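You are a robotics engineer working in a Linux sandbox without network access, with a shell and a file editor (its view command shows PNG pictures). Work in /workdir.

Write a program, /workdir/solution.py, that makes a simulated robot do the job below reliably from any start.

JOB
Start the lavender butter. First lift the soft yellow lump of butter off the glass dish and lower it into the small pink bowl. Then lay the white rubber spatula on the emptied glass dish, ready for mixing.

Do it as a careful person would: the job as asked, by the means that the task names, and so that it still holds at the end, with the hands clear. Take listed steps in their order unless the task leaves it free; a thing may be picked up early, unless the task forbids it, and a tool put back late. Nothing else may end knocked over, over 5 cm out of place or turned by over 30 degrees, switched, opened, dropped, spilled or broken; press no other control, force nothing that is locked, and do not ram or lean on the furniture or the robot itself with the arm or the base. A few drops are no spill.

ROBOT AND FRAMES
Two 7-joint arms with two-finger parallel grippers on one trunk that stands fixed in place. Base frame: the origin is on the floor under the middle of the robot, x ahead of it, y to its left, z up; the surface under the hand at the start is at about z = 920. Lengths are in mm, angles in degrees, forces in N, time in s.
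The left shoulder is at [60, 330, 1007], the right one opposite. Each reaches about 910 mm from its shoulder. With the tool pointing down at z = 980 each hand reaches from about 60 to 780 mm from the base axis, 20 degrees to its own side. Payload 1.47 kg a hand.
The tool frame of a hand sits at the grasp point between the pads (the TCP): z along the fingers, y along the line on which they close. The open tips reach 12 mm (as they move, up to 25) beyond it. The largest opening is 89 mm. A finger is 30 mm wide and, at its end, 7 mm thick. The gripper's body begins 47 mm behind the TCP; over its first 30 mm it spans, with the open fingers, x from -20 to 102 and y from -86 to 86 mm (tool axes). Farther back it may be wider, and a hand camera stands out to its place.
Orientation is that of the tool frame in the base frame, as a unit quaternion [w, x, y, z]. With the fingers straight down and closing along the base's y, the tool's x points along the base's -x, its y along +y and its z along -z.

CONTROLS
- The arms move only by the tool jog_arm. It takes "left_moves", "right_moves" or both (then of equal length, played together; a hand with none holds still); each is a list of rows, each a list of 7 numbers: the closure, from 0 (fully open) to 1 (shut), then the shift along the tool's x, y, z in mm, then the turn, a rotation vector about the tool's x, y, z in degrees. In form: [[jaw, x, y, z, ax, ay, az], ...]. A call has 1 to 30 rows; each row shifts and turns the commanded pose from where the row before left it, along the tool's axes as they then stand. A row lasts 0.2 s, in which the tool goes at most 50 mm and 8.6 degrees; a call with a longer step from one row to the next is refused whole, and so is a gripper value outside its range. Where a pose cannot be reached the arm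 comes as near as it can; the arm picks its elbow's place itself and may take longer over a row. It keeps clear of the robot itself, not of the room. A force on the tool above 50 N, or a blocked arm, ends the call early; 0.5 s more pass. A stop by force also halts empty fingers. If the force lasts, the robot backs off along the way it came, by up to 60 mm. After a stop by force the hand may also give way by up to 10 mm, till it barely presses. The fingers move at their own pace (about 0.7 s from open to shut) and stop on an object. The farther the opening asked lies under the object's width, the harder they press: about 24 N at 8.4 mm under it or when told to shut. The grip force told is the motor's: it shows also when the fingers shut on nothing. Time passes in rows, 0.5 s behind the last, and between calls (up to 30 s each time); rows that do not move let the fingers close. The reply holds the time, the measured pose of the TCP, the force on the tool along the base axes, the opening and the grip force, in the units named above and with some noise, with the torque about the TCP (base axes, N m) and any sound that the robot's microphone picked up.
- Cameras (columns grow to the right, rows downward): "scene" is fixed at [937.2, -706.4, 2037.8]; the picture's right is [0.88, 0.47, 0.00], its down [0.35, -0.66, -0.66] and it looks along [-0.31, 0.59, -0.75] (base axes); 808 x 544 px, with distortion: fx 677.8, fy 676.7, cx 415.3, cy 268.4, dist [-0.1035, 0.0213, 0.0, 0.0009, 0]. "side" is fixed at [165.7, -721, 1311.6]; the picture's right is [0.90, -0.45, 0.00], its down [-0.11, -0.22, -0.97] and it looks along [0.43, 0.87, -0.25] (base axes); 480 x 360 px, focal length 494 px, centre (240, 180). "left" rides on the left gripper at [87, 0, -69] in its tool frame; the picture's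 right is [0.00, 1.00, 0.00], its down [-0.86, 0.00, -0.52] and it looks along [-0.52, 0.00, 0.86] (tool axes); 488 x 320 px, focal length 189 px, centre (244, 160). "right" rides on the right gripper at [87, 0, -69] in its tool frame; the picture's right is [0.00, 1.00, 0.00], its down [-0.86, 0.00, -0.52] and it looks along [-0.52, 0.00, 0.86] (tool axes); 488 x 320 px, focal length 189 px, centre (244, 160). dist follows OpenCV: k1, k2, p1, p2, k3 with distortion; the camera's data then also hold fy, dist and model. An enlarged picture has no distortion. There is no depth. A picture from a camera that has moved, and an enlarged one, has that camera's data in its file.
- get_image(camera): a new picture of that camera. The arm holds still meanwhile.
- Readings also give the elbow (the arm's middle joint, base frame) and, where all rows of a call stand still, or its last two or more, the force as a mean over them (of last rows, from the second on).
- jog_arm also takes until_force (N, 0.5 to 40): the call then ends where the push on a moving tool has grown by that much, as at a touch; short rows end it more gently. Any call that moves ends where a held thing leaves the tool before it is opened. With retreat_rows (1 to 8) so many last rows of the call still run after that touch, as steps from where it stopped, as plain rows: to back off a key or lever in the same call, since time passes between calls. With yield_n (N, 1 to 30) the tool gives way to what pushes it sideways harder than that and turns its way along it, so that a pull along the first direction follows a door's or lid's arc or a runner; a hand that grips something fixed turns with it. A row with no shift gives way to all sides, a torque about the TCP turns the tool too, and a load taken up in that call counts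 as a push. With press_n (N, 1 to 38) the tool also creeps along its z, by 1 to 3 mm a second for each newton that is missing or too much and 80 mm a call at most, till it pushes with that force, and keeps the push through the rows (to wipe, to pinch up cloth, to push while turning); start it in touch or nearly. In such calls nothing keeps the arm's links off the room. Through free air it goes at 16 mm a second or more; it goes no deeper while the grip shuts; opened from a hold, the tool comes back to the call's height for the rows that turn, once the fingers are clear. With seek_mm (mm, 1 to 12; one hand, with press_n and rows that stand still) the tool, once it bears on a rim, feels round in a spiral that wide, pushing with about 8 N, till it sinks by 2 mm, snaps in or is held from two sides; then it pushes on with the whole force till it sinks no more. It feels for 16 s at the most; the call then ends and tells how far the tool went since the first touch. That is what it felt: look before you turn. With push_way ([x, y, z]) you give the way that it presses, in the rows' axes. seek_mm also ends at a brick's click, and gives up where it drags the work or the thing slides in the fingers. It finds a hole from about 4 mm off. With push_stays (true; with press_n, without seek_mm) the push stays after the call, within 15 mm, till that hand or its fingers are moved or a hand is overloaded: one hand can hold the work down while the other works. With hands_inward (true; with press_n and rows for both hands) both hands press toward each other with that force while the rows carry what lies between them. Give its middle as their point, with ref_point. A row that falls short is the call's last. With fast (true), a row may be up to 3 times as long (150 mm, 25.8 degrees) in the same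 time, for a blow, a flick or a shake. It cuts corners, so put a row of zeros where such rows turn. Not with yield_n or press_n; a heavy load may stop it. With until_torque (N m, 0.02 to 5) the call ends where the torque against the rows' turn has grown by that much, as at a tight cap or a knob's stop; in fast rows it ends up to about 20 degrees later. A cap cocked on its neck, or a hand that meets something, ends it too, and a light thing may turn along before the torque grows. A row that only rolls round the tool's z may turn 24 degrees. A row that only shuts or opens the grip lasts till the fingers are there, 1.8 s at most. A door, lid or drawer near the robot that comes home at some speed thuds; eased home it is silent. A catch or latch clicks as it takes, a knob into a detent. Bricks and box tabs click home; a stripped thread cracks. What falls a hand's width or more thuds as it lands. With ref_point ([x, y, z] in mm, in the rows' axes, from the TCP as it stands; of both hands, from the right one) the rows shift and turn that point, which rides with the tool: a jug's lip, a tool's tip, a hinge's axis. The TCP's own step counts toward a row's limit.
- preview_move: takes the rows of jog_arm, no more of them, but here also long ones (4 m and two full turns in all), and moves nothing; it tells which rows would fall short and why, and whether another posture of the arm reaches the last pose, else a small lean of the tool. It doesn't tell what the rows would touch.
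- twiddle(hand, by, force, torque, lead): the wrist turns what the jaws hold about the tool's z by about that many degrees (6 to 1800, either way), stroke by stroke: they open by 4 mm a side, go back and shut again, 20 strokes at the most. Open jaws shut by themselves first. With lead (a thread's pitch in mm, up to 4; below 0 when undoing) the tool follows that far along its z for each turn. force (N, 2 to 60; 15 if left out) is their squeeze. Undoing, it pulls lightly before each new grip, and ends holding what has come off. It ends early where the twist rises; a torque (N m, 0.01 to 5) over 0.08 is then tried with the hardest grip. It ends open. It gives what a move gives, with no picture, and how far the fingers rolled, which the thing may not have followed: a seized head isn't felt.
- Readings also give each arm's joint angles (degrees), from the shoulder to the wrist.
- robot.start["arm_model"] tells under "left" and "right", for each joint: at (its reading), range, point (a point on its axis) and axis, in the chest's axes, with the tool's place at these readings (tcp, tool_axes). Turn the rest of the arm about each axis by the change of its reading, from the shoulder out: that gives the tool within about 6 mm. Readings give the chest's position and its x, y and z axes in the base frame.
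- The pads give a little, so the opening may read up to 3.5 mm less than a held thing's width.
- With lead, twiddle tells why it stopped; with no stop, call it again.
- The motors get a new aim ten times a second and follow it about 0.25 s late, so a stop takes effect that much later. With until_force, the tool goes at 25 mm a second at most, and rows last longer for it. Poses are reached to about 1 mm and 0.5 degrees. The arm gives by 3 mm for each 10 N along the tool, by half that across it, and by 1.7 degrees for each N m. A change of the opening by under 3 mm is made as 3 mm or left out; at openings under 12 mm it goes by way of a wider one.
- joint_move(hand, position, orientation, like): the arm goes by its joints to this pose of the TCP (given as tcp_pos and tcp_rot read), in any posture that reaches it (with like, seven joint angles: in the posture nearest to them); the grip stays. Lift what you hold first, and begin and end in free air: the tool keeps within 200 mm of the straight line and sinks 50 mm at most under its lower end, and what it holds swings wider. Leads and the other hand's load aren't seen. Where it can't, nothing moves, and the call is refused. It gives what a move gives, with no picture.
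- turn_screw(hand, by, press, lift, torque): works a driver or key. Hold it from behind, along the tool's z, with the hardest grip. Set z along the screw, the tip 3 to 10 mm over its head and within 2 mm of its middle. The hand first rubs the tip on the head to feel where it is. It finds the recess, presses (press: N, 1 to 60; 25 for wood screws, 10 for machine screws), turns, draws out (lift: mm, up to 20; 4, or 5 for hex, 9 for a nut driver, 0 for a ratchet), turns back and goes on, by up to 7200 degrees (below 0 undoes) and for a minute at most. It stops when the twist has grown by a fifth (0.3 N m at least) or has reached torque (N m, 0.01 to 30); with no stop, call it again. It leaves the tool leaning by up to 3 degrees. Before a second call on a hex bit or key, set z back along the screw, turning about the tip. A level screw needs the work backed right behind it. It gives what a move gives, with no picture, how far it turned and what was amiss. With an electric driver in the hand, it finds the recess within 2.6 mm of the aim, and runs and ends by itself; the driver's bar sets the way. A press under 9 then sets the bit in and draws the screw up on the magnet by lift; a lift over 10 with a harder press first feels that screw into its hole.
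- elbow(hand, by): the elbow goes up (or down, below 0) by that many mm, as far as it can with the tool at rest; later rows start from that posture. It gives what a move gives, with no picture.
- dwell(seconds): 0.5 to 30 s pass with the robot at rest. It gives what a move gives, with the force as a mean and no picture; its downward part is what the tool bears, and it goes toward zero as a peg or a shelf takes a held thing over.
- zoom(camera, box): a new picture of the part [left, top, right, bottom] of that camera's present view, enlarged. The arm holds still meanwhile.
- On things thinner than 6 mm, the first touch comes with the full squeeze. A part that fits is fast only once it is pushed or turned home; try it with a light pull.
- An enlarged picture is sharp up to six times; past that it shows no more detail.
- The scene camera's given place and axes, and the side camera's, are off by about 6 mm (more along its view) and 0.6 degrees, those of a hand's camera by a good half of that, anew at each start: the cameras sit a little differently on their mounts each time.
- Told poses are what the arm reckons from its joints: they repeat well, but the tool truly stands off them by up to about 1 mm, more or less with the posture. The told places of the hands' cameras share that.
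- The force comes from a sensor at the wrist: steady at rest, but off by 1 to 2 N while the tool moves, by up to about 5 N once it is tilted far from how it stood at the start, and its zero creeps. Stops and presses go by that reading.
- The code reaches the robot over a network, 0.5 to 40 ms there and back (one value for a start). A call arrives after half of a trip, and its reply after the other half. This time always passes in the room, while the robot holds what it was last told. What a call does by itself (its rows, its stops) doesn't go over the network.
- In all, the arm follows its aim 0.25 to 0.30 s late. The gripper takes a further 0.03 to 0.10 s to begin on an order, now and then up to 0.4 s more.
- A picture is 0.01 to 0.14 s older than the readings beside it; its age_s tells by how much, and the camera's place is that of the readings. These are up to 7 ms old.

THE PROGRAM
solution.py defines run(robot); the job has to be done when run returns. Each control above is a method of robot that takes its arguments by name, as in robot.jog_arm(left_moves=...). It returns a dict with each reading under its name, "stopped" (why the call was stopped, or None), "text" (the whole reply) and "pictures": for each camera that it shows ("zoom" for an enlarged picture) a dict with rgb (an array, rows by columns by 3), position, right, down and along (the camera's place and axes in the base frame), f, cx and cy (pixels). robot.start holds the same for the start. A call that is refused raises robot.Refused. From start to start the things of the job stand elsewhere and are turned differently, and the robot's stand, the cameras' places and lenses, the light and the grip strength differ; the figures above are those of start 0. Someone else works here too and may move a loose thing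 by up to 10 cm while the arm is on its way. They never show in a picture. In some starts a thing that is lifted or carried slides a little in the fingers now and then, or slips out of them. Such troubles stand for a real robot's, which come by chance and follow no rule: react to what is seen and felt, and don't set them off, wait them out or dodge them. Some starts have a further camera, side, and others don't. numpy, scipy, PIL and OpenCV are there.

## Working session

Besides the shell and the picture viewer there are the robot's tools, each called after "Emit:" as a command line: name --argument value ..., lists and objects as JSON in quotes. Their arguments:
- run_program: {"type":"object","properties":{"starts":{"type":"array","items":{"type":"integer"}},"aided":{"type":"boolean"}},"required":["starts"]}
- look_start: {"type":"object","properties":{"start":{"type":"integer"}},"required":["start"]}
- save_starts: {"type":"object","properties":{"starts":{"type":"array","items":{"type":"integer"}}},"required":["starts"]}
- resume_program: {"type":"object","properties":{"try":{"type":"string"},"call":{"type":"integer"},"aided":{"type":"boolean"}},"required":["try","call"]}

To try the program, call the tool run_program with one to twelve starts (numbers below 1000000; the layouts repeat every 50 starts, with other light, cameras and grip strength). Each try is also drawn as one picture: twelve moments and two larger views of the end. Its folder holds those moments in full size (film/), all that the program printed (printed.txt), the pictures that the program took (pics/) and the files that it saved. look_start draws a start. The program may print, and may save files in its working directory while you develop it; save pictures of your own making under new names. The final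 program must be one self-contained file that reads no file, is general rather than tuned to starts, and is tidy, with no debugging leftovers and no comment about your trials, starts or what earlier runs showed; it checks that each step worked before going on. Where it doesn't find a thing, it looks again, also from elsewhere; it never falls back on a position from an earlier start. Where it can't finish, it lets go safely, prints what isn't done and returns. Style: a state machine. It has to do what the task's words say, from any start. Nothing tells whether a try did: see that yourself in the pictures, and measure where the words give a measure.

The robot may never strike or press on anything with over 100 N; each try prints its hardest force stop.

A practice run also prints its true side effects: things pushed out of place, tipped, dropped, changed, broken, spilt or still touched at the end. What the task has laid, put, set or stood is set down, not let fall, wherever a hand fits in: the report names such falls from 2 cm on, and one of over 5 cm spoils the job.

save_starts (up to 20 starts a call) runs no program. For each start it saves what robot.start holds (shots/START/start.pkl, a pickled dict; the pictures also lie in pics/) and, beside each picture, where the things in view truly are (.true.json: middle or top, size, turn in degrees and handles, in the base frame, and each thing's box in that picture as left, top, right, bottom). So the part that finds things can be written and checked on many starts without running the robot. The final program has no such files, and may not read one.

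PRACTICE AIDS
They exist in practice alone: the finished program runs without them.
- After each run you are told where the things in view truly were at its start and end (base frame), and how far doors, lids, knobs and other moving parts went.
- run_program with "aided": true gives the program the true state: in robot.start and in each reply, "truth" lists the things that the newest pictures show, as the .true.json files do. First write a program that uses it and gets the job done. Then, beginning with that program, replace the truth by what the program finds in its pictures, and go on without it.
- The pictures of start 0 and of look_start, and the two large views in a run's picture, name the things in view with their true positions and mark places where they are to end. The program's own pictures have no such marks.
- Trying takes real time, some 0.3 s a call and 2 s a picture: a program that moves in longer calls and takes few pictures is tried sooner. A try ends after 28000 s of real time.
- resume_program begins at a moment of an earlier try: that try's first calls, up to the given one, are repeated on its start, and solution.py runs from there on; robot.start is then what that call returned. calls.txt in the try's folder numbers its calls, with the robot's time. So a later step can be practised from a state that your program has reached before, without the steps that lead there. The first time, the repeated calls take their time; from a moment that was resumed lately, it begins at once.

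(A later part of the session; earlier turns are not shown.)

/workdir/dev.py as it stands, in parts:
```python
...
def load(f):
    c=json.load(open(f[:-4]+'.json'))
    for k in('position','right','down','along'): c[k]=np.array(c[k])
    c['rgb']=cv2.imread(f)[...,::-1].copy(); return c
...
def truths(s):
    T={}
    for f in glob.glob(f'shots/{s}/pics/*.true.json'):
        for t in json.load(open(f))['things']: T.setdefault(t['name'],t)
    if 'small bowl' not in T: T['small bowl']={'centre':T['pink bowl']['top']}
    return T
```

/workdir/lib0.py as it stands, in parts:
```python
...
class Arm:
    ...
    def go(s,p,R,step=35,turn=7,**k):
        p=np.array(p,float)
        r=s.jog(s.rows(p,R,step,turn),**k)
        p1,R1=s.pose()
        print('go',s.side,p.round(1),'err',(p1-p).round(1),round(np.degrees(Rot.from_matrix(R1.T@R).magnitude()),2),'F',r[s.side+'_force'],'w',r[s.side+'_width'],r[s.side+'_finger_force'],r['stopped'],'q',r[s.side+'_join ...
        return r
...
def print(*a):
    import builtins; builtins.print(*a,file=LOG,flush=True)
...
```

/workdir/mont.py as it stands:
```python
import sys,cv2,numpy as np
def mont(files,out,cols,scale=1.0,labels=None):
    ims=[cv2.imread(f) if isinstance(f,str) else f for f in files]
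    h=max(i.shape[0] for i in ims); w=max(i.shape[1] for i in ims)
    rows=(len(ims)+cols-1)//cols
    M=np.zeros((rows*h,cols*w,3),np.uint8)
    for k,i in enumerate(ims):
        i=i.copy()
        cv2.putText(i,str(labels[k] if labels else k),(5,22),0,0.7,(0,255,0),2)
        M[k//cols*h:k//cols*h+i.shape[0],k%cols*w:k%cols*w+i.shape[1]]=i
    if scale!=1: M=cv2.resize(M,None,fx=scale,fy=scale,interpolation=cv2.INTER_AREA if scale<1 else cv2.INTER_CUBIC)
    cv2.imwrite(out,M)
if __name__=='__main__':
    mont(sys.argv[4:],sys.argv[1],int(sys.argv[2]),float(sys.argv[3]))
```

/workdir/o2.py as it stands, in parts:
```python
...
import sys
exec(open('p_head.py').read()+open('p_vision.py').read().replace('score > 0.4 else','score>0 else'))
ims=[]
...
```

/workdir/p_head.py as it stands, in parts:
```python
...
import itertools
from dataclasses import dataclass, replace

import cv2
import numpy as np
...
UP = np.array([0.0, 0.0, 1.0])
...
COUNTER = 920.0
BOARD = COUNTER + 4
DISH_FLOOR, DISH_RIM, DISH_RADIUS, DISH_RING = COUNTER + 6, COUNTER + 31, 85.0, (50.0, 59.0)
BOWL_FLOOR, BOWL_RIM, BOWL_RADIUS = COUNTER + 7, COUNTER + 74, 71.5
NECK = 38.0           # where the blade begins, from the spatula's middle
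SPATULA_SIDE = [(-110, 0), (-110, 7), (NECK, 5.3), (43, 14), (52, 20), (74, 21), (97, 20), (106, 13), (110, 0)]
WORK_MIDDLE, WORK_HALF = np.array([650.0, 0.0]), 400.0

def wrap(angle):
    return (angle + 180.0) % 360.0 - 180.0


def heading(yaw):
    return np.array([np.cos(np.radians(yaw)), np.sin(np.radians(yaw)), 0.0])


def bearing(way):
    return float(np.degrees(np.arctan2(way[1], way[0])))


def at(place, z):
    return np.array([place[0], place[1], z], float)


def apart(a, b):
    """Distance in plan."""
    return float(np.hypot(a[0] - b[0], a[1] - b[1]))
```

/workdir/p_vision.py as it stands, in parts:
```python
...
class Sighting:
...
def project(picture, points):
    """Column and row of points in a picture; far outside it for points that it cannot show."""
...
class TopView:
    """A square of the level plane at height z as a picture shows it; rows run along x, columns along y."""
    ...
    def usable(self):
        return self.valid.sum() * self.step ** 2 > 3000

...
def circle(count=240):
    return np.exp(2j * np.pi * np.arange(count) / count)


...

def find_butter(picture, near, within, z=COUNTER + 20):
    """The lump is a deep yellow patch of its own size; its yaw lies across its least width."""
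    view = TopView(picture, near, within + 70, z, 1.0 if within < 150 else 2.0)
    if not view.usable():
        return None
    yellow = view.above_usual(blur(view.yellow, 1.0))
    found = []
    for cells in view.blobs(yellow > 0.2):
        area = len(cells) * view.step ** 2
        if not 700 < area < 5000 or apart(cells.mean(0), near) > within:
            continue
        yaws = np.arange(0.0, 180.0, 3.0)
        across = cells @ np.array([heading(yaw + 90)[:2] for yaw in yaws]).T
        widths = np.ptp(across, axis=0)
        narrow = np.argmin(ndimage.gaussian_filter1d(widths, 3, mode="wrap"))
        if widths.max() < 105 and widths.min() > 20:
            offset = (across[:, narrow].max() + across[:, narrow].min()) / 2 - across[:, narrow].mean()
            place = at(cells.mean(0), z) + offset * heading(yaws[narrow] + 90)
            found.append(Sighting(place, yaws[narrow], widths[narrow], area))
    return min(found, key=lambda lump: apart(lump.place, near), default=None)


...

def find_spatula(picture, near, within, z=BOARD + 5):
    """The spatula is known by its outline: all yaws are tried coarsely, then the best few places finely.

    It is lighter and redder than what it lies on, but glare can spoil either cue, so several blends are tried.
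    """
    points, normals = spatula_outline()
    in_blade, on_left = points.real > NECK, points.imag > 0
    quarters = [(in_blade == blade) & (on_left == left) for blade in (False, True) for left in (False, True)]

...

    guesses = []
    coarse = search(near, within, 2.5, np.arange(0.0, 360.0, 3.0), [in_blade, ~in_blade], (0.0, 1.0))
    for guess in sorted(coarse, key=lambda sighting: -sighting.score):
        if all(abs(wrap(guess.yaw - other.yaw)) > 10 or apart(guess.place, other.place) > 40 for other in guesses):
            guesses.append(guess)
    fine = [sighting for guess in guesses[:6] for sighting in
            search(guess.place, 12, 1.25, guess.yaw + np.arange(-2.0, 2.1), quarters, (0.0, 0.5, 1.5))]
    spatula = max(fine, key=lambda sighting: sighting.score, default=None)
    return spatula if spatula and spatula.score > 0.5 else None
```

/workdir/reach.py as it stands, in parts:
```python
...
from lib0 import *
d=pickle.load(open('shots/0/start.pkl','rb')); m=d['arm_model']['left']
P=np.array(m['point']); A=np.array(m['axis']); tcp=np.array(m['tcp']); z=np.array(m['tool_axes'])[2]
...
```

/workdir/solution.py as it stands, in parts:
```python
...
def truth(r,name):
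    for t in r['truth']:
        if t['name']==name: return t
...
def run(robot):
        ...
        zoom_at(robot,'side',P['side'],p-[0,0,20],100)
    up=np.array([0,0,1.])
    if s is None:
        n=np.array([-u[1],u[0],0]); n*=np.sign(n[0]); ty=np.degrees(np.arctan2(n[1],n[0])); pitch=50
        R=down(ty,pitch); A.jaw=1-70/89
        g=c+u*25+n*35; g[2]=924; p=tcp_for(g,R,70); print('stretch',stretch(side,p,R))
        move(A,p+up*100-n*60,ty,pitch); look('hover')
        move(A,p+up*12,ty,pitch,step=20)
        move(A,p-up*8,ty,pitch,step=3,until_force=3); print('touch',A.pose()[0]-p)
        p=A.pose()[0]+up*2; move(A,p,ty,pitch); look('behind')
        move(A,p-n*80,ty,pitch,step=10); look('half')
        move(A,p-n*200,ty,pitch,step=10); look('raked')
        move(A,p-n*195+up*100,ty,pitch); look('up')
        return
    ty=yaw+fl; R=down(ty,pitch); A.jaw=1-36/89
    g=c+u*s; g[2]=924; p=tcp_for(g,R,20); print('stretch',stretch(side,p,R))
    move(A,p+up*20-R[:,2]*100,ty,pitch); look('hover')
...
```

```bash
cd /workdir && export OMP_NUM_THREADS=1 OPENBLAS_NUM_THREADS=1
python3 - <<'E'
s=open('p_head.py').read()
s=s.replace('''NECK = 38.0           # where the blade begins, from the spatula's middle
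''','''NECK, BALANCE = 38.0, 25.0     # where the blade begins and where the spatula balances, from its middle
''')
s=s.replace('from dataclasses import dataclass, replace\n','from dataclasses import dataclass, replace\nfrom enum import Enum, auto\n')
open('p_head.py','w').write(s)
s=open('p_vision.py').read()
s=s.replace('def find_spatula(picture, near, within, z=BOARD + 5):','def match_spatula(picture, near, within, z):')
s=s.replace('''    spatula = max(fine, key=lambda sighting: sighting.score, default=None)
    return spatula if spatula and spatula.score > 0.5 else None
''','''    return max(fine, key=lambda sighting: sighting.score, default=Sighting(at(near, z)))


def find_spatula(picture, near, within):
    """It may lie flat, across the dish, or with one end up; the height last known is tried first."""
    best = Sighting(near)
    for z in sorted((BOARD + 5, BOARD + 18, DISH_RIM + 5), key=lambda z: abs(z - near[2])):
        best = max(best, match_spatula(picture, near, within, z), key=lambda sighting: sighting.score)
        if best.score > 0.75:
            break
    return best if best.score > 0.56 else None


def tall_things(pictures):
    """Points inside whatever stands tall on the counter: no picture shows bare counter behind them."""
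    levels = COUNTER + np.append(0.0, np.arange(65.0, 215.0, 10.0))
    bare, witnesses = False, 0
    for picture in pictures:
        counter = TopView(picture, WORK_MIDDLE, 240, COUNTER, 8.0)
        if not counter.usable():
            continue
        light, yellow = np.median(counter.light[counter.valid]), np.median(counter.yellow[counter.valid])
        views = [TopView(picture, WORK_MIDDLE, 520, z, 8.0) for z in levels]
        odd = np.array([ndimage.binary_dilation((view.light < light - 0.75) | (view.yellow > yellow + 0.2))
                        for view in views])
        seen = np.array([view.seen for view in views])
        bare, witnesses = bare | (seen & ~odd), witnesses + seen
    if np.max(witnesses) < 2:
        return np.empty((0, 3))
    over_counter = ndimage.binary_erosion(bare[0].mean(1) > 0.35, iterations=4, border_value=1)
    level, row, column = np.nonzero(~bare[1:] & (witnesses[1:] >= 2) & over_counter[:, None])
    return np.stack([views[0].x[row, column], views[0].y[row, column], levels[1:][level]], -1)
''')
s=s.replace('def find_butter(picture, near, within, z=COUNTER + 20):','def find_butter(picture, near, within):')
s=s.replace('''    view = TopView(picture, near, within + 70, z, 1.0 if within < 150 else 2.0)''','''    view = TopView(picture, near, within + 70, COUNTER + 20, 1.0 if within < 150 else 2.0)''')
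s=s.replace('place = at(cells.mean(0), z) + offset','place = at(cells.mean(0), view.z) + offset')
open('p_vision.py','w').write(s)
s=open('p_head.py').read()
s=s.replace('np.array([650.0, 0.0]), 400.0','np.array([650.0, 0.0, COUNTER]), 400.0')
open('p_head.py','w').write(s)
E
cat > p_motion.py <<'E'


# ---------------------------------------------------------------------------------------------- moving

OPEN = 89.0
WRIST_BACK, WRIST_ASIDE = 247.0, 76.0     # the wrist's centre from the TCP, along the tool and across it
REACH = 636.0                             # the most asked from shoulder to wrist
WRIST_TURN = 155.0                        # the most asked of the last joint
HAND_BALLS = [(0, 0, -160, 45), (0, 0, -215, 45), (0, 0, -260, 45), (0, 20, -100, 42), (0, -20, -100, 42),
              (45, 0, -72, 28), (80, 0, -72, 28)]


class Setback(Exception):
    """A step did not work out."""


@dataclass(frozen=True)
class Pose:
    """A pose of the tool: its x points along the yaw, and pitch leans the fingers that way."""
    place: np.ndarray
    yaw: float
    pitch: float = 0.0
    roll: float = 0.0

    @cached_property
    def axes(self):
        return Rotation.from_euler("ZYX", [self.yaw, -self.pitch, self.roll], degrees=True).as_matrix() * [1, -1, -1]

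    def shifted(self, by):
        return replace(self, place=self.place + by)

    def at_height(self, z):
        return replace(self, place=at(self.place, z))

    def backed_off(self, by):
        return self.shifted(-by * self.axes[:, 2])

    def close_to(self, other, distance, angle):
        turn = Rotation.from_matrix(self.axes.T @ other.axes).magnitude()
        return np.linalg.norm(self.place - other.place) < distance and np.degrees(turn) < angle


def fingertip(opening):
    """How far the tips stand out beyond the TCP; the fingers swing forward as they close."""
    return np.sqrt(55.0 ** 2 - ((opening - 18) / 2) ** 2) - 30.0


def touching(point, yaw, pitch, opening):
    """The pose in which the fingertips stand on a level surface, on either side of the point."""
    sine, cosine = np.sin(np.radians(pitch)), np.cos(np.radians(pitch))
    behind = fingertip(opening) * sine - 15 * min(1.0, pitch / 30) * cosine
    return Pose(point - behind * heading(yaw) + (fingertip(opening) * cosine + 15 * sine) * UP, yaw, pitch)


class Arm:
    def __init__(self, robot, side):
        self.robot, self.side, self.reply = robot, side, robot.start
        self.shoulder = np.add(robot.start["chest position"], robot.start["arm_model"][side]["point"][0])
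        place = at([330.0, 300.0 * np.sign(self.shoulder[1])], COUNTER + 370)
        self.lookout = Pose(place, bearing(place - WORK_MIDDLE))
        self.opening = OPEN
        self.load = None

    def reading(self, name):
        return self.reply[f"{self.side}_{name}"]

    @property
    def pose(self):
        axes = Rotation.from_quat(np.roll(self.reading("tcp_rot"), -1)).as_matrix()
        yaw, pitch, roll = Rotation.from_matrix(axes * [1, -1, -1]).as_euler("ZYX", degrees=True)
        return Pose(np.array(self.reading("tcp_pos")), yaw, -pitch, roll)

    def wrist(self, pose):
        along = pose.axes[:, 2]
        on_axis = pose.place - WRIST_BACK * along
        inward = np.cross(along, np.cross(self.shoulder - on_axis, along))
        return on_axis + WRIST_ASIDE * inward / np.linalg.norm(inward)

    def stretch(self, pose):
        return np.linalg.norm(self.wrist(pose) - self.shoulder)

    def wrist_turn(self, pose):
        return wrap(pose.yaw - bearing(pose.place - self.shoulder))

    def reaches(self, pose):
        return self.stretch(pose) <= REACH and abs(self.wrist_turn(pose)) <= WRIST_TURN

    def within_reach(self, pose):
        """The pose, drawn toward the shoulder as far as need be."""
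        for _ in range(4):
            excess = self.stretch(pose) - REACH
            if excess > 0:
                pose = pose.shifted(excess * heading(bearing(self.shoulder - self.wrist(pose))))
        return pose

    def balls(self, pose, opening):
        """Hand, wrist, forearm and load as rows of centre and radius."""
        fingers = [(0, side * (opening / 2 + out), z, radius)
                   for side in (1, -1) for out, z, radius in ((0, 5, 18), (18, -40, 26))]
        balls = np.array(HAND_BALLS + fingers + (self.load.balls if self.load else []), float)
        balls[:, :3] = pose.place + balls[:, :3] @ pose.axes.T
        wrist = self.wrist(pose)
        back = bearing(self.shoulder - wrist)
        rising, across = heading(back) + 0.25 * UP, heading(back + 90)
        forearm = [[*(wrist + far * rising + aside * across), 48] for far in (0, 70, 140, 210) for aside in (35, -35)]
        return np.vstack([balls, forearm])

    def route(self, corners, step=30.0, turn=6.5):
        """Poses along straight legs through the corners; the wrist turns the way that avoids its stop."""
        def numbers(pose):
            yaw = bearing(pose.place - self.shoulder) + self.wrist_turn(pose)
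            return np.array([*pose.place, yaw, pose.pitch, pose.roll])

        poses = []
        for a, b in zip(map(numbers, corners), map(numbers, corners[1:])):
            count = int(np.ceil(max(np.linalg.norm((b - a)[:3]) / step, np.linalg.norm((b - a)[3:]) / turn) - 0.02))
            poses += [Pose(point[:3], *point[3:]) for point in np.linspace(a, b, count + 1)[1:]]
        return poses or [corners[-1]]

    def rows(self, poses):
        rows = []
        for a, b in zip([self.pose] + poses, poses):
            turn = Rotation.from_matrix(a.axes.T @ b.axes).as_rotvec(degrees=True)
            rows.append([1 - self.opening / OPEN, *(a.axes.T @ (b.place - a.place)).tolist(), *turn.tolist()])
        return rows

    def jog(self, rows, **options):
        self.reply = self.robot.jog_arm(**{f"{self.side}_moves": rows}, **options)
        return self.reply["stopped"]

    def follow(self, poses, feel=None):
        """Goes through the poses. With feel, it stops at a push of that size, and tells whether it did."""
        for first in range(0, len(poses), 30):
            options = {"until_force": feel} if feel else {}
            stopped = self.jog(self.rows(poses[first:first + 30]), **options)
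            if self.load and (not self.holds() or "left the tool" in (stopped or "")):
                self.confirm_hold()
                return self.follow(self.route([self.pose, poses[-1]], 10.0), feel)
            if stopped and feel:
                return True
            if stopped:
                raise Setback(f"the {self.side} arm was stopped: {stopped}")
        return False

    def move(self, *corners, step=30.0, feel=None):
        return self.follow(self.route([self.pose, *corners], step), feel)

    def set_opening(self, opening, rows=1):
        self.opening = float(np.clip(opening, 0.0, OPEN))
        self.jog([[1 - self.opening / OPEN, 0, 0, 0, 0, 0, 0]] * rows)

    def holds(self):
        return self.reading("finger_force") > 2.0 and self.reading("width") > 5.0

    def confirm_hold(self):
        self.set_opening(self.opening, rows=3)
        if not self.holds():
            raise Setback(f"the {self.load.name} slipped out of the fingers")

    def raise_elbow(self):
        self.reply = self.robot.elbow(hand=self.side, by=150)
E
sed -i 's/^from enum import Enum, auto/from enum import Enum, auto\nfrom functools import cached_property/' p_head.py
cat > t1.py <<'E'
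import re,pickle,time
from dev import truths,mont
exec(open('p_head.py').read()+open('p_vision.py').read())
ims=[]
for s in (0,1,5,9,12,14,19,26,66,62):
    d=pickle.load(open(f'shots/{s}/start.pkl','rb')); T=truths(s)
    t0=time.time(); P=tall_things([d['pictures'][c] for c in('scene','left','right')]); print(s,len(P),round(time.time()-t0,2))
    im=np.zeros((131,131),'u1')
    for p in P: im[int((p[0]-130)/8),int((p[1]+520)/8)]=max(im[int((p[0]-130)/8),int((p[1]+520)/8)],(p[2]-920))
    im=cv2.resize(cv2.applyColorMap(im,cv2.COLORMAP_TURBO),None,fx=3,fy=3,interpolation=0)
    for n,r in (('jar cap',23),('small bowl',71),('glass dish',85)):
        c=T[n]['centre']; cv2.circle(im,(int((c[1]+524)/8*3),int((c[0]-126)/8*3)),int(r*3/8),(255,255,255),1)
    near=P[np.hypot(*(P[:,:2]-T['jar cap']['centre'][:2]).T)<60]; print('  jar top',near[:,2].max() if len(near) else None)
    ims.append(im)
mont(ims,'v/a.png',5)
E
python3 t1.py
```

```text
0 40015 0.17
  jar top 1125.0
1 37967 0.18
  jar top 1125.0
5 39219 0.14
  jar top 1125.0
9 37865 0.14
  jar top 1065.0
12 40090 0.14
  jar top 1085.0
14 41075 0.13
  jar top 1125.0
19 39427 0.13
  jar top 1125.0
26 28679 0.14
  jar top 1125.0
66 37202 0.14
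  jar top 1125.0
62 44896 0.15
  jar top 1125.0
```

View /workdir/v/a.png

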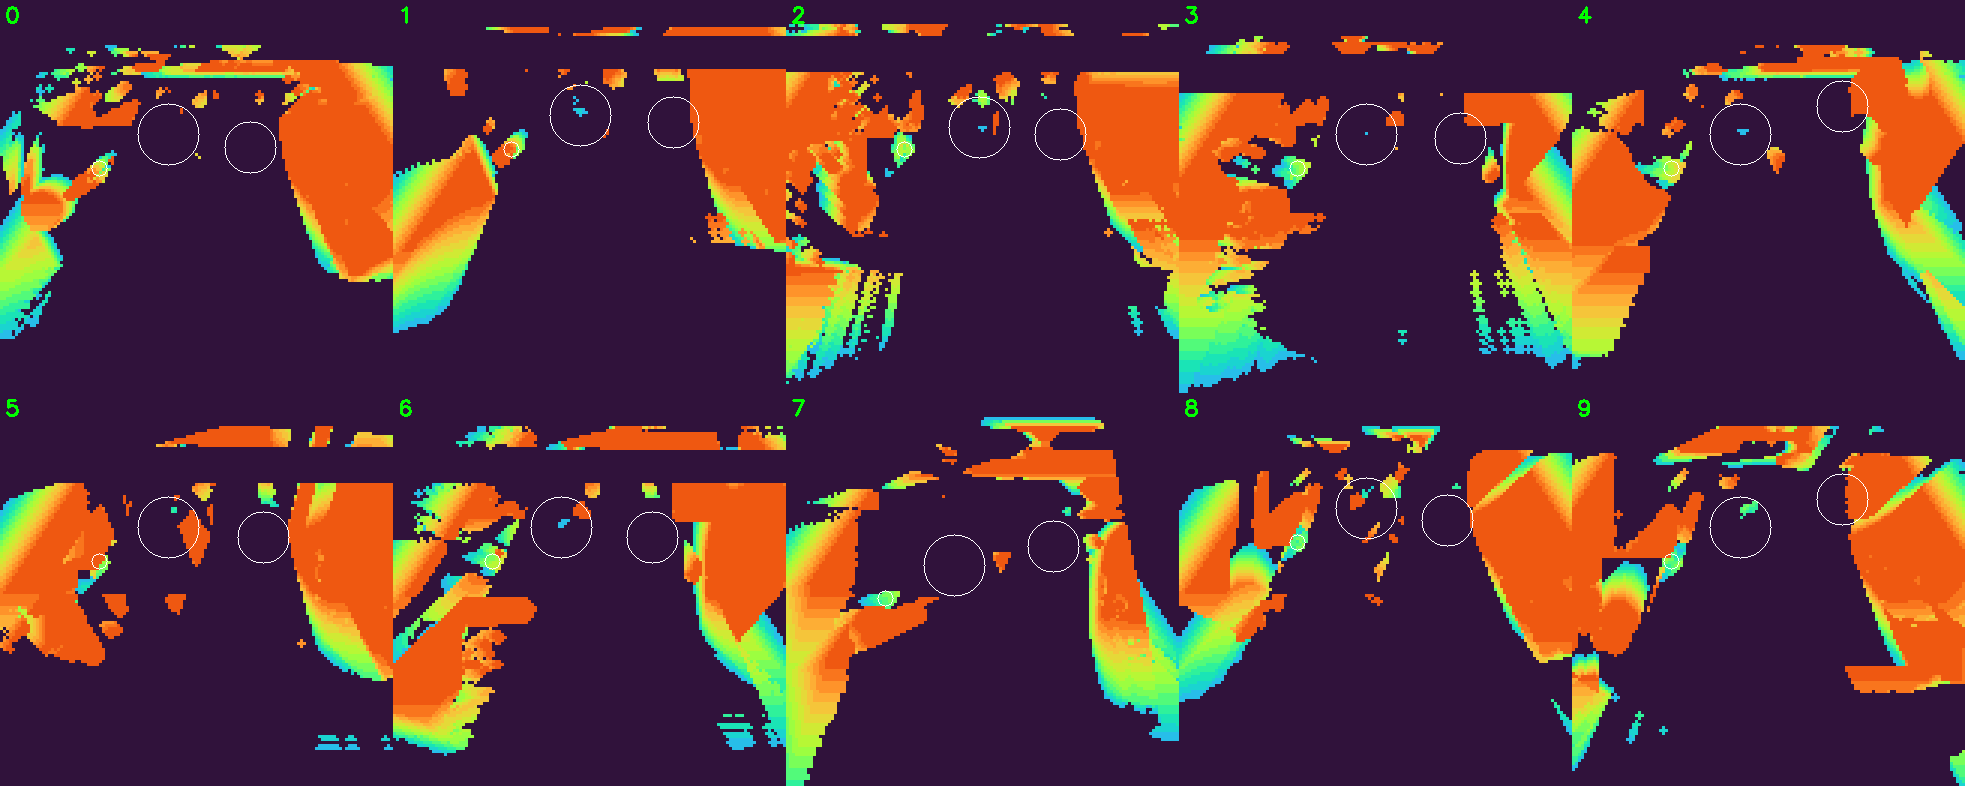

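```bash
cd /workdir && export OMP_NUM_THREADS=1 OPENBLAS_NUM_THREADS=1
python3 - <<'E'
s=open('p_vision.py').read()
i=s.index('def tall_things')
s=s[:i]+'''def tall_things(pictures):
    """Points inside whatever stands tall on the counter: from its foot up, no picture shows bare counter there."""
    levels = COUNTER + np.arange(5.0, 215.0, 10.0)
    bare, witnesses = False, 0
    for picture in pictures:
        counter = TopView(picture, WORK_MIDDLE, 240, COUNTER, 8.0)
        if not counter.usable():
            continue
        light, yellow = np.median(counter.light[counter.valid]), np.median(counter.yellow[counter.valid])
        views = [TopView(picture, WORK_MIDDLE, 520, z, 8.0) for z in levels]
        odd = np.array([ndimage.binary_dilation((view.light < light - 0.75) | (view.yellow > yellow + 0.2))
                        for view in views])
        seen = np.array([view.seen for view in views])
        bare, witnesses = bare | (seen & ~odd), witnesses + seen
    if np.max(witnesses) < 2:
        return np.empty((0, 3))
    solid = ~bare & (witnesses >= 2)
    standing = solid & (solid.cumsum(0) > 0.6 * np.ones(solid.shape).cumsum(0))
    over_counter = ndimage.binary_erosion(bare[0].mean(1) > 0.35, iterations=3, border_value=1)
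    level, row, column = np.nonzero(standing & over_counter[:, None] & (levels > BOWL_RIM)[:, None, None])
    return np.stack([views[0].x[row, column], views[0].y[row, column], levels[level]], -1)
'''
open('p_vision.py','w').write(s)
E
python3 t1.py | grep jar | tr '\n' ' '
```

```text
  jar top 1125.0   jar top 1125.0   jar top 1075.0   jar top 1065.0   jar top 1085.0   jar top 1125.0   jar top 1125.0   jar top 1125.0   jar top 1125.0   jar top 1125.0 
```

View /workdir/v/a.png

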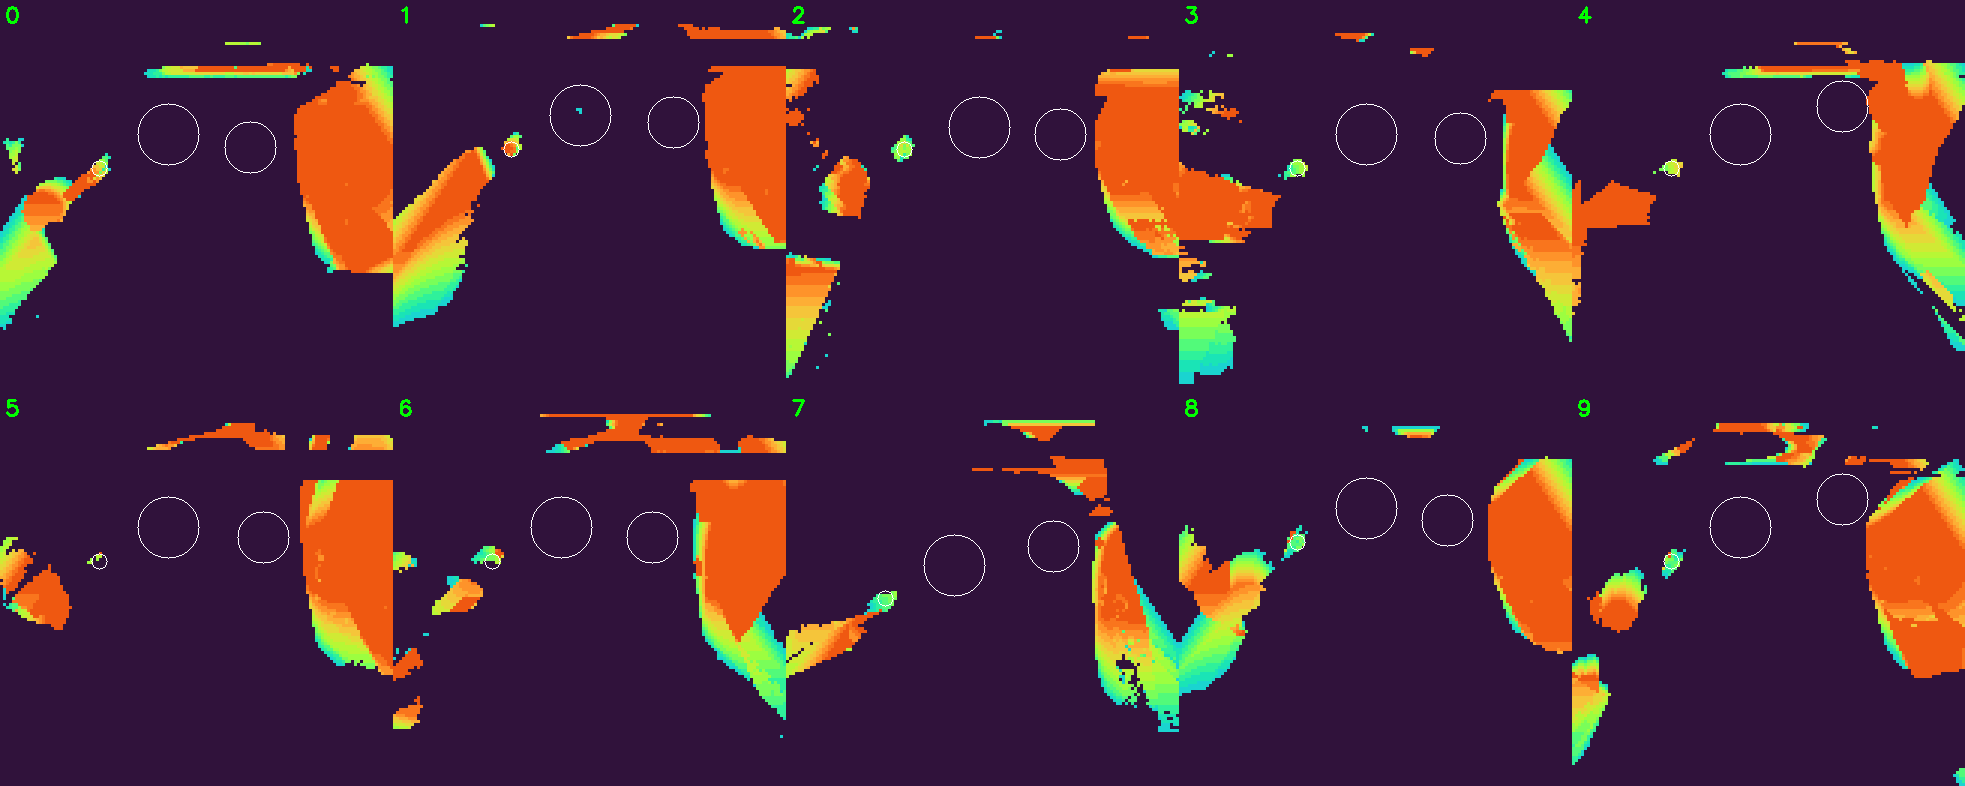

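```bash
cd /workdir && export OMP_NUM_THREADS=1 OPENBLAS_NUM_THREADS=1
cat > p_job.py <<'E'


# ---------------------------------------------------------------------------------------------- the job

FINDERS = {"dish": find_dish, "bowl": find_bowl, "butter": find_butter, "spatula": find_spatula}
MARGIN = 20.0             # the room wanted round the arm
BUTTER_OPENING = 64.0
SPATULA_OPENING = 50.0
DRAWING_OPENING = 70.0
DRAWING_STROKE = 110.0
MOST_SETBACKS = 8


class State(Enum):
    SURVEY = auto()
    TAKE_BUTTER = auto()
    LOWER_BUTTER = auto()
    TAKE_SPATULA = auto()
    LAY_SPATULA = auto()
    RECOVER = auto()
    END = auto()


@dataclass
class Plan:
    arm: Arm
    pose: Pose            # where the work is done
    hover: Pose           # where the hand looks before it goes there
    opening: float
    cost: float
    along: float = 0.0    # where the spatula is taken, from its middle
    stroke: np.ndarray = None   # set if the spatula is only to be drawn nearer


@dataclass
class Load:
    name: str
    origin: Pose          # where it was taken
    middle: np.ndarray    # in the tool's axes
    balls: list


class Job:
    def __init__(self, robot):
        self.robot = robot
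        self.arms = [Arm(robot, "left"), Arm(robot, "right")]
        self.arm = self.arms[0]
        self.seen = {}
        self.obstacles = None
        self.to_do = ["butter", "spatula"]
        self.setbacks = 0

    def run(self):
        steps = {State.SURVEY: self.survey, State.TAKE_BUTTER: self.take_butter,
                 State.LOWER_BUTTER: self.lower_butter, State.TAKE_SPATULA: self.take_spatula,
                 State.LAY_SPATULA: self.lay_spatula, State.RECOVER: self.recover}
        state = State.SURVEY
        while state is not State.END:
            try:
                state = steps[state]()
            except (Setback, self.robot.Refused) as trouble:
                print(f"{state.name}: {trouble}")
                self.setbacks += 1
                state = State.RECOVER if self.setbacks <= MOST_SETBACKS + 2 else State.END
        if "butter" in self.to_do:
            print("Not done: the butter is not in the bowl.")
        if "spatula" in self.to_do:
            print("Not done: the spatula is not on the dish.")

    # States.

    def survey(self):
        """With both hands out of the way, finds everything and decides what is left to do."""
        for arm in self.arms:
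            self.park(arm)
        pictures = [self.picture(camera) for camera in ("scene", "left", "right")]
        self.obstacles = cKDTree(tall_things(pictures))
        for name in FINDERS:
            self.search(name, pictures)
        self.to_do = [name for name, done in (("butter", self.butter_in_bowl()), ("spatula", self.spatula_on_dish()))
                      if not done]
        if not self.to_do:
            return State.END
        return State.TAKE_BUTTER if "butter" in self.to_do else State.TAKE_SPATULA

    def take_butter(self):
        plan = self.approach(self.butter_grips, "butter")
        arm = plan.arm
        floor = self.touch_down(plan)
        arm.move(floor.shifted((fingertip(30.0) - fingertip(plan.opening) + 1.0) * UP))
        for opening in np.arange(44.0, 15.0, -4.0):
            arm.set_opening(opening, rows=4)
            if arm.reading("finger_force") > 6.0:
                break
        if not arm.holds():
            raise Setback("the fingers closed on no butter")
        arm.load = Load("butter", arm.pose, np.zeros(3), [(0, 0, 0, 32)])
        arm.move(arm.within_reach(arm.pose.at_height(BOWL_RIM + 48)), step=15.0)
        return State.LOWER_BUTTER

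    def lower_butter(self):
        plan = self.approach(lambda: self.bowl_places(self.arm), "bowl")
        self.set_down(plan.pose, spread=20.0)
        self.arm.move(plan.hover.shifted(20 * UP), step=15.0)
        self.seen["butter"] = Sighting(self.seen["bowl"].place)
        return State.SURVEY

    def take_spatula(self):
        plan = self.approach(self.spatula_grips, "spatula")
        arm, spatula = plan.arm, self.seen["spatula"]
        floor = self.touch_down(plan)
        if plan.stroke is not None:
            arm.move(floor.shifted(2.5 * UP))
            arm.move(floor.shifted(2.5 * UP + plan.stroke), step=10.0)
            arm.move(arm.pose.shifted(-0.05 * plan.stroke + 40 * UP))
            spatula.place = spatula.place + 0.65 * plan.stroke
            return State.TAKE_SPATULA
        arm.move(floor.shifted(((fingertip(10.0) - fingertip(plan.opening)) * -floor.axes[2, 2] + 1.0) * UP))
        arm.set_opening(0.0)
        if not arm.holds():
            raise Setback("the fingers closed on no spatula")
        pose = arm.pose
        way = heading(pose.yaw) * np.sign(np.cos(np.radians(pose.yaw - spatula.yaw)))
        middle = (touching(np.zeros(3), pose.yaw, pose.pitch, 10.0).place * -1 - plan.along * way) @ pose.axes
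        balls = [(*(middle + far * way @ pose.axes), 20) for far in np.linspace(-95, 95, 7)]
        arm.load = Load("spatula", pose, middle, balls)
        arm.move(pose.shifted(12 * UP), arm.within_reach(pose.shifted(48 * UP)), step=12.0)
        return State.LAY_SPATULA

    def lay_spatula(self):
        plan = self.approach(lambda: self.dish_places(self.arm), "dish")
        self.set_down(plan.pose, spread=22.0)
        self.arm.move(self.arm.pose.shifted(40 * UP), step=12.0)
        self.seen["spatula"] = Sighting(at(self.seen["dish"].place, DISH_RIM + 5))
        return State.SURVEY

    def recover(self):
        """Puts back what is still held and lifts the hand clear."""
        arm = self.arm
        if arm.load:
            load, arm.load = arm.load, None
            self.seen[load.name].place = at(arm.pose.place, COUNTER)
            if arm.holds():
                self.seen[load.name].place = at(load.origin.place, COUNTER)
                self.travel(arm, arm.within_reach(load.origin.shifted(50 * UP)))
                self.set_down(load.origin, spread=22.0)
        arm.set_opening(max(arm.opening, arm.reading("width") + 15))
        arm.move(arm.within_reach(arm.pose.shifted(60 * UP)), step=15.0)
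        return State.SURVEY if self.setbacks <= MOST_SETBACKS else State.END

    # Looking.

    def picture(self, camera):
        return self.robot.get_image(camera=camera)["pictures"][camera]

    def enlarged(self, camera, picture, place):
        """A sharper picture of the surroundings of a place, or None if the camera does not see it."""
        column, row = project(picture, place)
        height, width = picture["rgb"].shape[:2]
        if not (0 < column < width and 0 < row < height):
            return None
        half = 260 * picture["f"] / np.linalg.norm(place - picture["position"])
        box = np.clip([column - half, row - half, column + half, row + half], 0, [width, height] * 2)
        return self.robot.zoom(camera=camera, box=[int(edge) for edge in box])["pictures"]["zoom"]

    def notice(self, name, picture, near, within):
        sighting = picture and FINDERS[name](picture, near, within)
        if sighting:
            self.seen[name] = sighting
        return bool(sighting)

    def search(self, name, pictures):
        """Tries the pictures at hand, then takes new ones from above, further and further from the last place."""
        last = self.seen.get(name) or (self.seen["dish"] if name == "butter" else None)
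        near = last.place if last else WORK_MIDDLE
        for within in (140.0, WORK_HALF) if last else (WORK_HALF,):
            if any(self.notice(name, picture, near, within) for picture in pictures):
                return
        spots = [WORK_MIDDLE + (x, y, 0) for x in (-150, 150) for y in (-170, 170)]
        for spot in [near] + sorted(spots, key=lambda spot: apart(spot, near)):
            arm = min(self.arms, key=lambda arm: apart(arm.shoulder, spot))
            pose = touching(at(spot, COUNTER), bearing(spot - arm.shoulder), 30.0, OPEN).backed_off(260)
            self.bring(arm, arm.within_reach(pose))
            if self.notice(name, self.picture(arm.side), spot, 250.0):
                return
        raise Setback(f"the {name} is not to be seen")

    def look_again(self, name):
        """From the working hand if it can, else from the other cameras."""
        near = self.seen[name].place
        if self.notice(name, self.picture(self.arm.side), near, 140.0):
            return
        others = [arm.side for arm in self.arms if arm is not self.arm] + ["scene"]
        for camera in others:
            if self.notice(name, self.enlarged(camera, self.picture(camera), near), near, 140.0):
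                return
        raise Setback(f"the {name} is no longer where it was")

    def butter_in_bowl(self):
        return apart(self.seen["butter"].place, self.seen["bowl"].place) < 0.75 * BOWL_RADIUS

    def spatula_on_dish(self):
        spatula = self.seen["spatula"]
        return apart(spatula.place + BALANCE / 2 * heading(spatula.yaw), self.seen["dish"].place) < 45

    # Planning.

    def clearance(self, arm, poses, opening, mind_bowl=True):
        balls = np.vstack([arm.balls(pose, opening) for pose in poses])
        gaps = self.obstacles.query(balls[:, :3], distance_upper_bound=100)[0] if self.obstacles else np.inf
        if mind_bowl and "bowl" in self.seen:
            beside = np.linalg.norm(balls[:, :2] - self.seen["bowl"].place[:2], axis=1) - BOWL_RADIUS
            gaps = np.minimum(gaps, np.hypot(np.maximum(beside, 0), np.maximum(balls[:, 2] - BOWL_RIM, 0)))
        return min(np.min(gaps - balls[:, 3]), MARGIN)

    def offer(self, arm, poses, hover, opening, cost, mind_bowl=True, **details):
        """Gives the plan, if it can be done, with the cost of tight quarters and of getting there added."""
        if not all(arm.reaches(pose.shifted(12 * UP)) for pose in poses):
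            return []
        clearance = self.clearance(arm, poses, opening, mind_bowl)
        now = arm.pose
        cost += ((MARGIN - clearance) / 4 + apart(now.place, poses[0].place) / 400
                 + abs(arm.wrist_turn(poses[0]) - arm.wrist_turn(now)) / 150)
        return [Plan(arm, poses[0], arm.within_reach(hover), opening, cost, **details)] if clearance > -20 else []

    def bowl_places(self, arm):
        plans = []
        for yaw, pitch in itertools.product([arm.pose.yaw, *range(0, 360, 15)], (0.0, 10.0, 20.0)):
            pose = touching(at(self.seen["bowl"].place, BOWL_FLOOR + 4), yaw, pitch, 30.0)
            plans += self.offer(arm, [pose], pose.at_height(BOWL_RIM + 48), 55.0, pitch / 3, mind_bowl=False)
        return plans

    def butter_grips(self):
        butter, plans = self.seen["butter"], []
        for arm in self.arms:
            onward = min((plan.pose.pitch / 3 for plan in self.bowl_places(arm)), default=None)
            if onward is None:
                continue
            for flip, skew, pitch in itertools.product((0, 180), range(-45, 46, 15), (0.0, 10.0, 20.0, 30.0)):
                pose = touching(at(butter.place, DISH_FLOOR), butter.yaw + flip + skew, pitch, BUTTER_OPENING)
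                plans += self.offer(arm, [pose], pose.shifted(80 * UP), BUTTER_OPENING,
                                    onward + pitch / 6 + abs(skew) / 10)
        return plans

    def spatula_grips(self):
        """Grips near the balance point, leaning as little as the reach allows, and strokes that draw it nearer."""
        spatula, plans = self.seen["spatula"], []
        place, way = spatula.place - 5 * UP, heading(spatula.yaw)
        for arm, flip, skew, pitch in itertools.product(self.arms, (0, 180), (0, -12, 12, -24, 24), range(0, 51, 5)):
            cost = pitch / 20 + abs(skew) / 12
            for along in (12.0, -15.0, -50.0):
                opening = SPATULA_OPENING + abs(skew) / 2
                pose = touching(place + along * way, spatula.yaw + flip + skew, pitch, opening)
                plans += self.offer(arm, [pose], pose.backed_off(75), opening, cost + (12 - along) / 12, along=along)
            yaw = spatula.yaw + 90 + flip + skew
            if np.cos(np.radians(yaw - bearing(place - arm.shoulder))) > 0.7:
                pose = touching(place + BALANCE * way + 42 * heading(yaw), yaw, pitch, DRAWING_OPENING)
                stroke = -DRAWING_STROKE * heading(yaw)
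                plans += self.offer(arm, [pose, pose.shifted(stroke / 2), pose.shifted(stroke)],
                                    pose.backed_off(75), DRAWING_OPENING, cost + 3, stroke=stroke)
        return plans

    def dish_places(self, arm):
        """Across the rim, level as it was taken, with the middle over the dish's middle."""
        load, plans = arm.load, []
        for yaw in [arm.pose.yaw, *range(0, 360, 10)]:
            axes = Pose(load.origin.place, yaw, load.origin.pitch).axes
            pose = Pose(at(self.seen["dish"].place, DISH_RIM) - axes @ load.middle, yaw, load.origin.pitch)
            plans += self.offer(arm, [pose], pose.shifted(25 * UP), 35.0, 0.0)
        return plans

    # Moving.

    def travel(self, arm, goal):
        """Goes by the lowest level on which there is room enough."""
        start = arm.pose
        opening = arm.reading("width") if arm.load else arm.opening
        wanted = self.clearance(arm, [start, goal], opening) - 3
        for rise in range(0, 200, 20):
            level = max(start.place[2], goal.place[2]) + rise
            route = arm.route([start, start.at_height(level), goal.at_height(level), goal], 20.0 if arm.load else 30.0)
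            route = [arm.within_reach(pose) for pose in route]
            if self.clearance(arm, route, opening) >= wanted:
                break
        arm.follow(route)
        if not arm.pose.close_to(goal, 4.0, 2.0):
            arm.move(goal)
        if not arm.pose.close_to(goal, 15.0, 6.0):
            raise Setback(f"the {arm.side} arm fell short")

    def park(self, arm):
        if not arm.pose.close_to(arm.lookout, 20.0, 8.0):
            self.travel(arm, arm.lookout)
            arm.set_opening(OPEN)

    def bring(self, arm, goal):
        for other in self.arms:
            if other is not arm:
                self.park(other)
        self.arm = arm
        self.travel(arm, goal)

    def approach(self, make_plans, name):
        """Hovers over a thing and looks, until the plan made from the newest look needs no more than a nudge."""
        for looks in range(6):
            plan = min(make_plans(), key=lambda plan: plan.cost, default=None)
            if plan is None:
                raise Setback(f"there is no safe way to the {name}")
            if looks and plan.arm is self.arm and plan.arm.pose.close_to(plan.hover, 30.0, 20.0):
                return plan
            if not plan.arm.load:
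                plan.arm.opening = OPEN
            self.bring(plan.arm, plan.hover)
            self.look_again(name)
        raise Setback(f"the {name} does not stay in one place")

    def feel_down(self, arm, pose, push):
        """Sinks onto what lies under the pose; a touch that comes early is tried once more."""
        arm.move(pose.shifted(12 * UP), step=5.0, feel=push + 3)
        for _ in range(2):
            touched = arm.move(arm.pose.at_height(pose.place[2] - 32), step=3.0, feel=push)
            if arm.pose.place[2] < pose.place[2] + 4:
                break
        if not touched:
            raise Setback("there is nothing under the hand")
        return arm.pose

    def touch_down(self, plan):
        arm = plan.arm
        arm.opening = plan.opening
        arm.move(plan.hover)
        if plan.pose.pitch > 15:
            arm.raise_elbow()
        return self.feel_down(arm, plan.pose, 3.0)

    def set_down(self, pose, spread):
        arm = self.arm
        arm.move(arm.within_reach(pose.at_height(arm.pose.place[2])))
        self.feel_down(arm, pose, 2.0)
        arm.load = None
        arm.set_opening(arm.reading("width") + spread, rows=2)


def run(robot):
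    Job(robot).run()
E
cat > p_dev.py <<'E'


# ---- development only
import builtins, time
_LOG = open("log.txt", "w")
def _log(*a): builtins.print(*a, file=_LOG, flush=True)
def print(*a): builtins.print(*a); _log("PRINT", *a)
class _Spy:
    def __init__(s, robot):
        s.r = robot; s.start = robot.start; s.Refused = robot.Refused; s.n = 0; s.truth = {}; s.note(robot.start)
    def note(s, r):
        for t in r.get("truth") or []:
            if "centre" in t and t["name"] in ("butter lump", "rubber spatula", "glass dish", "small bowl", "jar cap", "teaspoon", "dish towel"):
                old = s.truth.get(t["name"])
                if old is None or np.linalg.norm(np.subtract(old["centre"], t["centre"])) > 2.5 or abs(wrap(old.get("yaw", 0) - t.get("yaw", 0))) > 2:
                    _log("   TRUE", t["name"], t["centre"], t.get("yaw"), t.get("tilt"), t.get("foot_top_z", t.get("top_z")))
                    s.truth[t["name"]] = t
    def __getattr__(s, name):
        def call(**k):
            r = getattr(s.r, name)(**k); s.n += 1
            side = "left" if "left_moves" in k or k.get("hand") == "left" else "right"
            if name in ("jog_arm", "elbow", "dwell"):
                R = Rotation.from_quat(np.roll(r[side + "_tcp_rot"], -1)).as_matrix()
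                e = Rotation.from_matrix(R * [1, -1, -1]).as_euler("ZYX", degrees=True) * [1, -1, 1]
                rows = k.get(side + "_moves", [[0]])
                _log(f"{s.n} t{r['t']:.1f} {name[:3]} {side[0]} n{len(rows)} f{k.get('until_force', '')} ask{(1 - rows[-1][0]) * 89:.0f}", r[side + "_tcp_pos"], e.round(1).tolist(),
                     "w", r[side + "_width"], r[side + "_finger_force"], "F", r[side + "_force"], "q", np.round(r[side + "_joint angles"]).astype(int).tolist(),
                     "elb", round(r[side + "_elbow"][2]), (r["stopped"] or "")[:40])
            else:
                _log(s.n, name, k if name != "preview_move" else r["text"][:200])
            s.note(r)
            return r
        return call
def _spy_finder(name, f):
    def g(picture, near, within):
        r = f(picture, near, within)
        _log("   find", name, "cam", picture["position"].round().tolist(), within, r and (r.place.round(1).tolist(), round(float(r.yaw), 1), round(float(r.width)), round(r.score, 2)))
        return r
    return g
for _n in FINDERS: FINDERS[_n] = _spy_finder(_n, FINDERS[_n])
_bring = Job.approach
def _approach(self, make, name):
    def mk():
        t0 = time.time(); ps = make(); p = min(ps, key=lambda p: p.cost, default=None)
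        if p: _log("   plan", name, len(ps), p.arm.side, p.pose.place.round().tolist(), round(wrap(p.pose.yaw)), p.pose.pitch, "skew", round(wrap(2 * (p.pose.yaw - self.seen[name].yaw)) / 2), "along", p.along, "DRAW" if p.stroke is not None else "", "cost", round(p.cost, 1),
                   "clear", round(self.clearance(p.arm, [p.pose], p.opening, name != "bowl")), "stretch", round(p.arm.stretch(p.pose)), round(time.time() - t0, 1))
        return ps
    return _bring(self, mk, name)
Job.approach = _approach
def run(robot):
    job = Job(_Spy(robot)); job.run(); builtins.print("setbacks", job.setbacks, "to_do", job.to_do); _log("END", job.setbacks, job.to_do)
E
cat > build.sh <<'E'
#!/bin/bash
cd /workdir
if [ "$1" = dev ]; then cat p_head.py p_vision.py p_motion.py p_job.py p_dev.py > solution.py; else cat p_head.py p_vision.py p_motion.py p_job.py > solution.py; fi
python3 -m py_compile solution.py && rm -rf __pycache__/solution*
E
chmod +x build.sh; ./build.sh dev; python3 -m pyflakes solution.py 2>&1 | head
```

```text
python3.13: No module named pyflakes
```

Emit:
run_program --starts '[0,7]' --aided true

```text
start 0: the program ran to its end; ended at 162 s after 78 calls; force stops 0; side effects: none; picture: runs/008_start0/film.png
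truly, at the start (base frame, mm): butter lump middle [486.0, -76.0, 938.0]; pink bowl top [519.0, 145.0, 927.0], turned 172.0 degrees; rubber spatula middle [835.0, 11.0, 928.0], turned 1.0 degrees; glass dish middle [485.0, -74.0, 935.0], turned 76.0 degrees; jar cap middle [575.0, -259.0, 1032.0], turned 117.0 degrees; teaspoon middle [375.0, 17.0, 928.0], turned -83.0 degrees; lavender sprig middle [473.0, -262.0, 924.0], turned -176.0 degrees; lavender jar middle [575.0, -259.0, 976.0], turned 117.0 degrees; small bowl middle [519.0, 145.0, 957.0], turned 172.0 degrees; dish towel middle [499.0, -354.0, 938.0], its own corners [[574.0, -317.0, 934.0], [573.0, -388.0, 927.0], [592.0, -387.0, 939.0], [604.0, -340.0, 926.0]], 20% lying open; corn cob middle [478.0, 448.0, 1077.0], turned -90.0 degrees; chicken drumstick middle [629.0, 396.0, 1066.0]; corn cob middle [554.0, 476.0, 1076.0], turned 90.0 degrees; lavender sprig middle [683.0, -325.0, 924.0], turned -170.0 degrees
truly, at the end (base frame, mm): butter lump middle [525.0, 146.0, 943.0]; pink bowl top [523.0, 146.0, 927.0], turned 172.0 degrees; rubber spatula middle [484.0, -72.0, 953.0], turned -110.0 degrees; glass dish middle [485.0, -74.0, 935.0], turned 76.0 degrees; corn cob middle [478.0, 448.0, 1077.0], turned -90.0 degrees; corn cob middle [554.0, 476.0, 1076.0], turned 90.0 degrees; jar cap middle [575.0, -259.0, 1032.0], turned 117.0 degrees; chicken drumstick middle [629.0, 396.0, 1066.0]; lavender sprig middle [473.0, -262.0, 924.0], turned -176.0 degrees; dish towel middle [499.0, -354.0, 938.0], its own corners [[574.0, -317.0, 934.0], [573.0, -388.0, 927.0], [592.0, -387.0, 939.0], [604.0, -340.0, 926.0]], 20% lying open; grill plate middle [592.0, 478.0, 1048.0], turned 90.0 degrees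; lavender jar middle [575.0, -259.0, 976.0], turned 117.0 degrees; small bowl middle [523.0, 146.0, 957.0], turned 172.0 degrees; chicken thigh middle [702.0, 391.0, 1065.0]; teaspoon middle [375.0, 17.0, 928.0], turned -83.0 degrees
LAY_SPATULA: the left arm was stopped: stopped in row 23 (left hand): the arm was blocked (forearm on something outside); the commanded pose is now the measured one
setbacks 1 to_do []

start 7: the program ran to its end; ended at 102 s after 54 calls; force stops 0; side effects: none; picture: runs/008_start7/film.png
truly, at the start (base frame, mm): butter lump middle [503.0, -85.0, 938.0]; pink bowl top [534.0, 158.0, 927.0], turned 90.0 degrees; rubber spatula middle [677.0, -100.0, 928.0], turned -63.0 degrees; glass dish middle [504.0, -87.0, 935.0], turned -87.0 degrees; jar cap middle [575.0, -259.0, 1032.0], turned 117.0 degrees; lavender sprig middle [473.0, -262.0, 924.0], turned -176.0 degrees; teaspoon middle [375.0, 17.0, 928.0], turned -83.0 degrees; lavender jar middle [575.0, -259.0, 976.0], turned 117.0 degrees; dish towel middle [499.0, -354.0, 938.0], its own corners [[574.0, -317.0, 934.0], [573.0, -388.0, 927.0], [592.0, -387.0, 939.0], [604.0, -339.0, 926.0]], 20% lying open; small bowl middle [534.0, 158.0, 957.0], turned 90.0 degrees; corn cob middle [478.0, 448.0, 1077.0], turned -90.0 degrees
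truly, at the end (base frame, mm): butter lump middle [535.0, 158.0, 943.0]; pink bowl top [533.0, 157.0, 927.0], turned 90.0 degrees; rubber spatula middle [510.0, -84.0, 953.0], turned -60.0 degrees; glass dish middle [504.0, -87.0, 935.0], turned -87.0 degrees; corn cob middle [478.0, 448.0, 1077.0], turned -90.0 degrees; corn cob middle [554.0, 476.0, 1076.0], turned 90.0 degrees; jar cap middle [575.0, -259.0, 1032.0], turned 117.0 degrees; chicken drumstick middle [629.0, 397.0, 1066.0]; lavender sprig middle [473.0, -262.0, 924.0], turned -176.0 degrees; dish towel middle [499.0, -354.0, 938.0], its own corners [[574.0, -317.0, 934.0], [573.0, -388.0, 927.0], [592.0, -387.0, 939.0], [604.0, -339.0, 926.0]], 20% lying open; grill plate middle [592.0, 478.0, 1048.0], turned 90.0 degrees; lavender jar middle [575.0, -259.0, 976.0], turned 117.0 degrees; small bowl middle [533.0, 157.0, 957.0], turned 90.0 degrees; chicken thigh middle [702.0, 391.0, 1065.0]; teaspoon middle [375.0, 17.0, 928.0], turned -83.0 degrees
setbacks 0 to_do []
```

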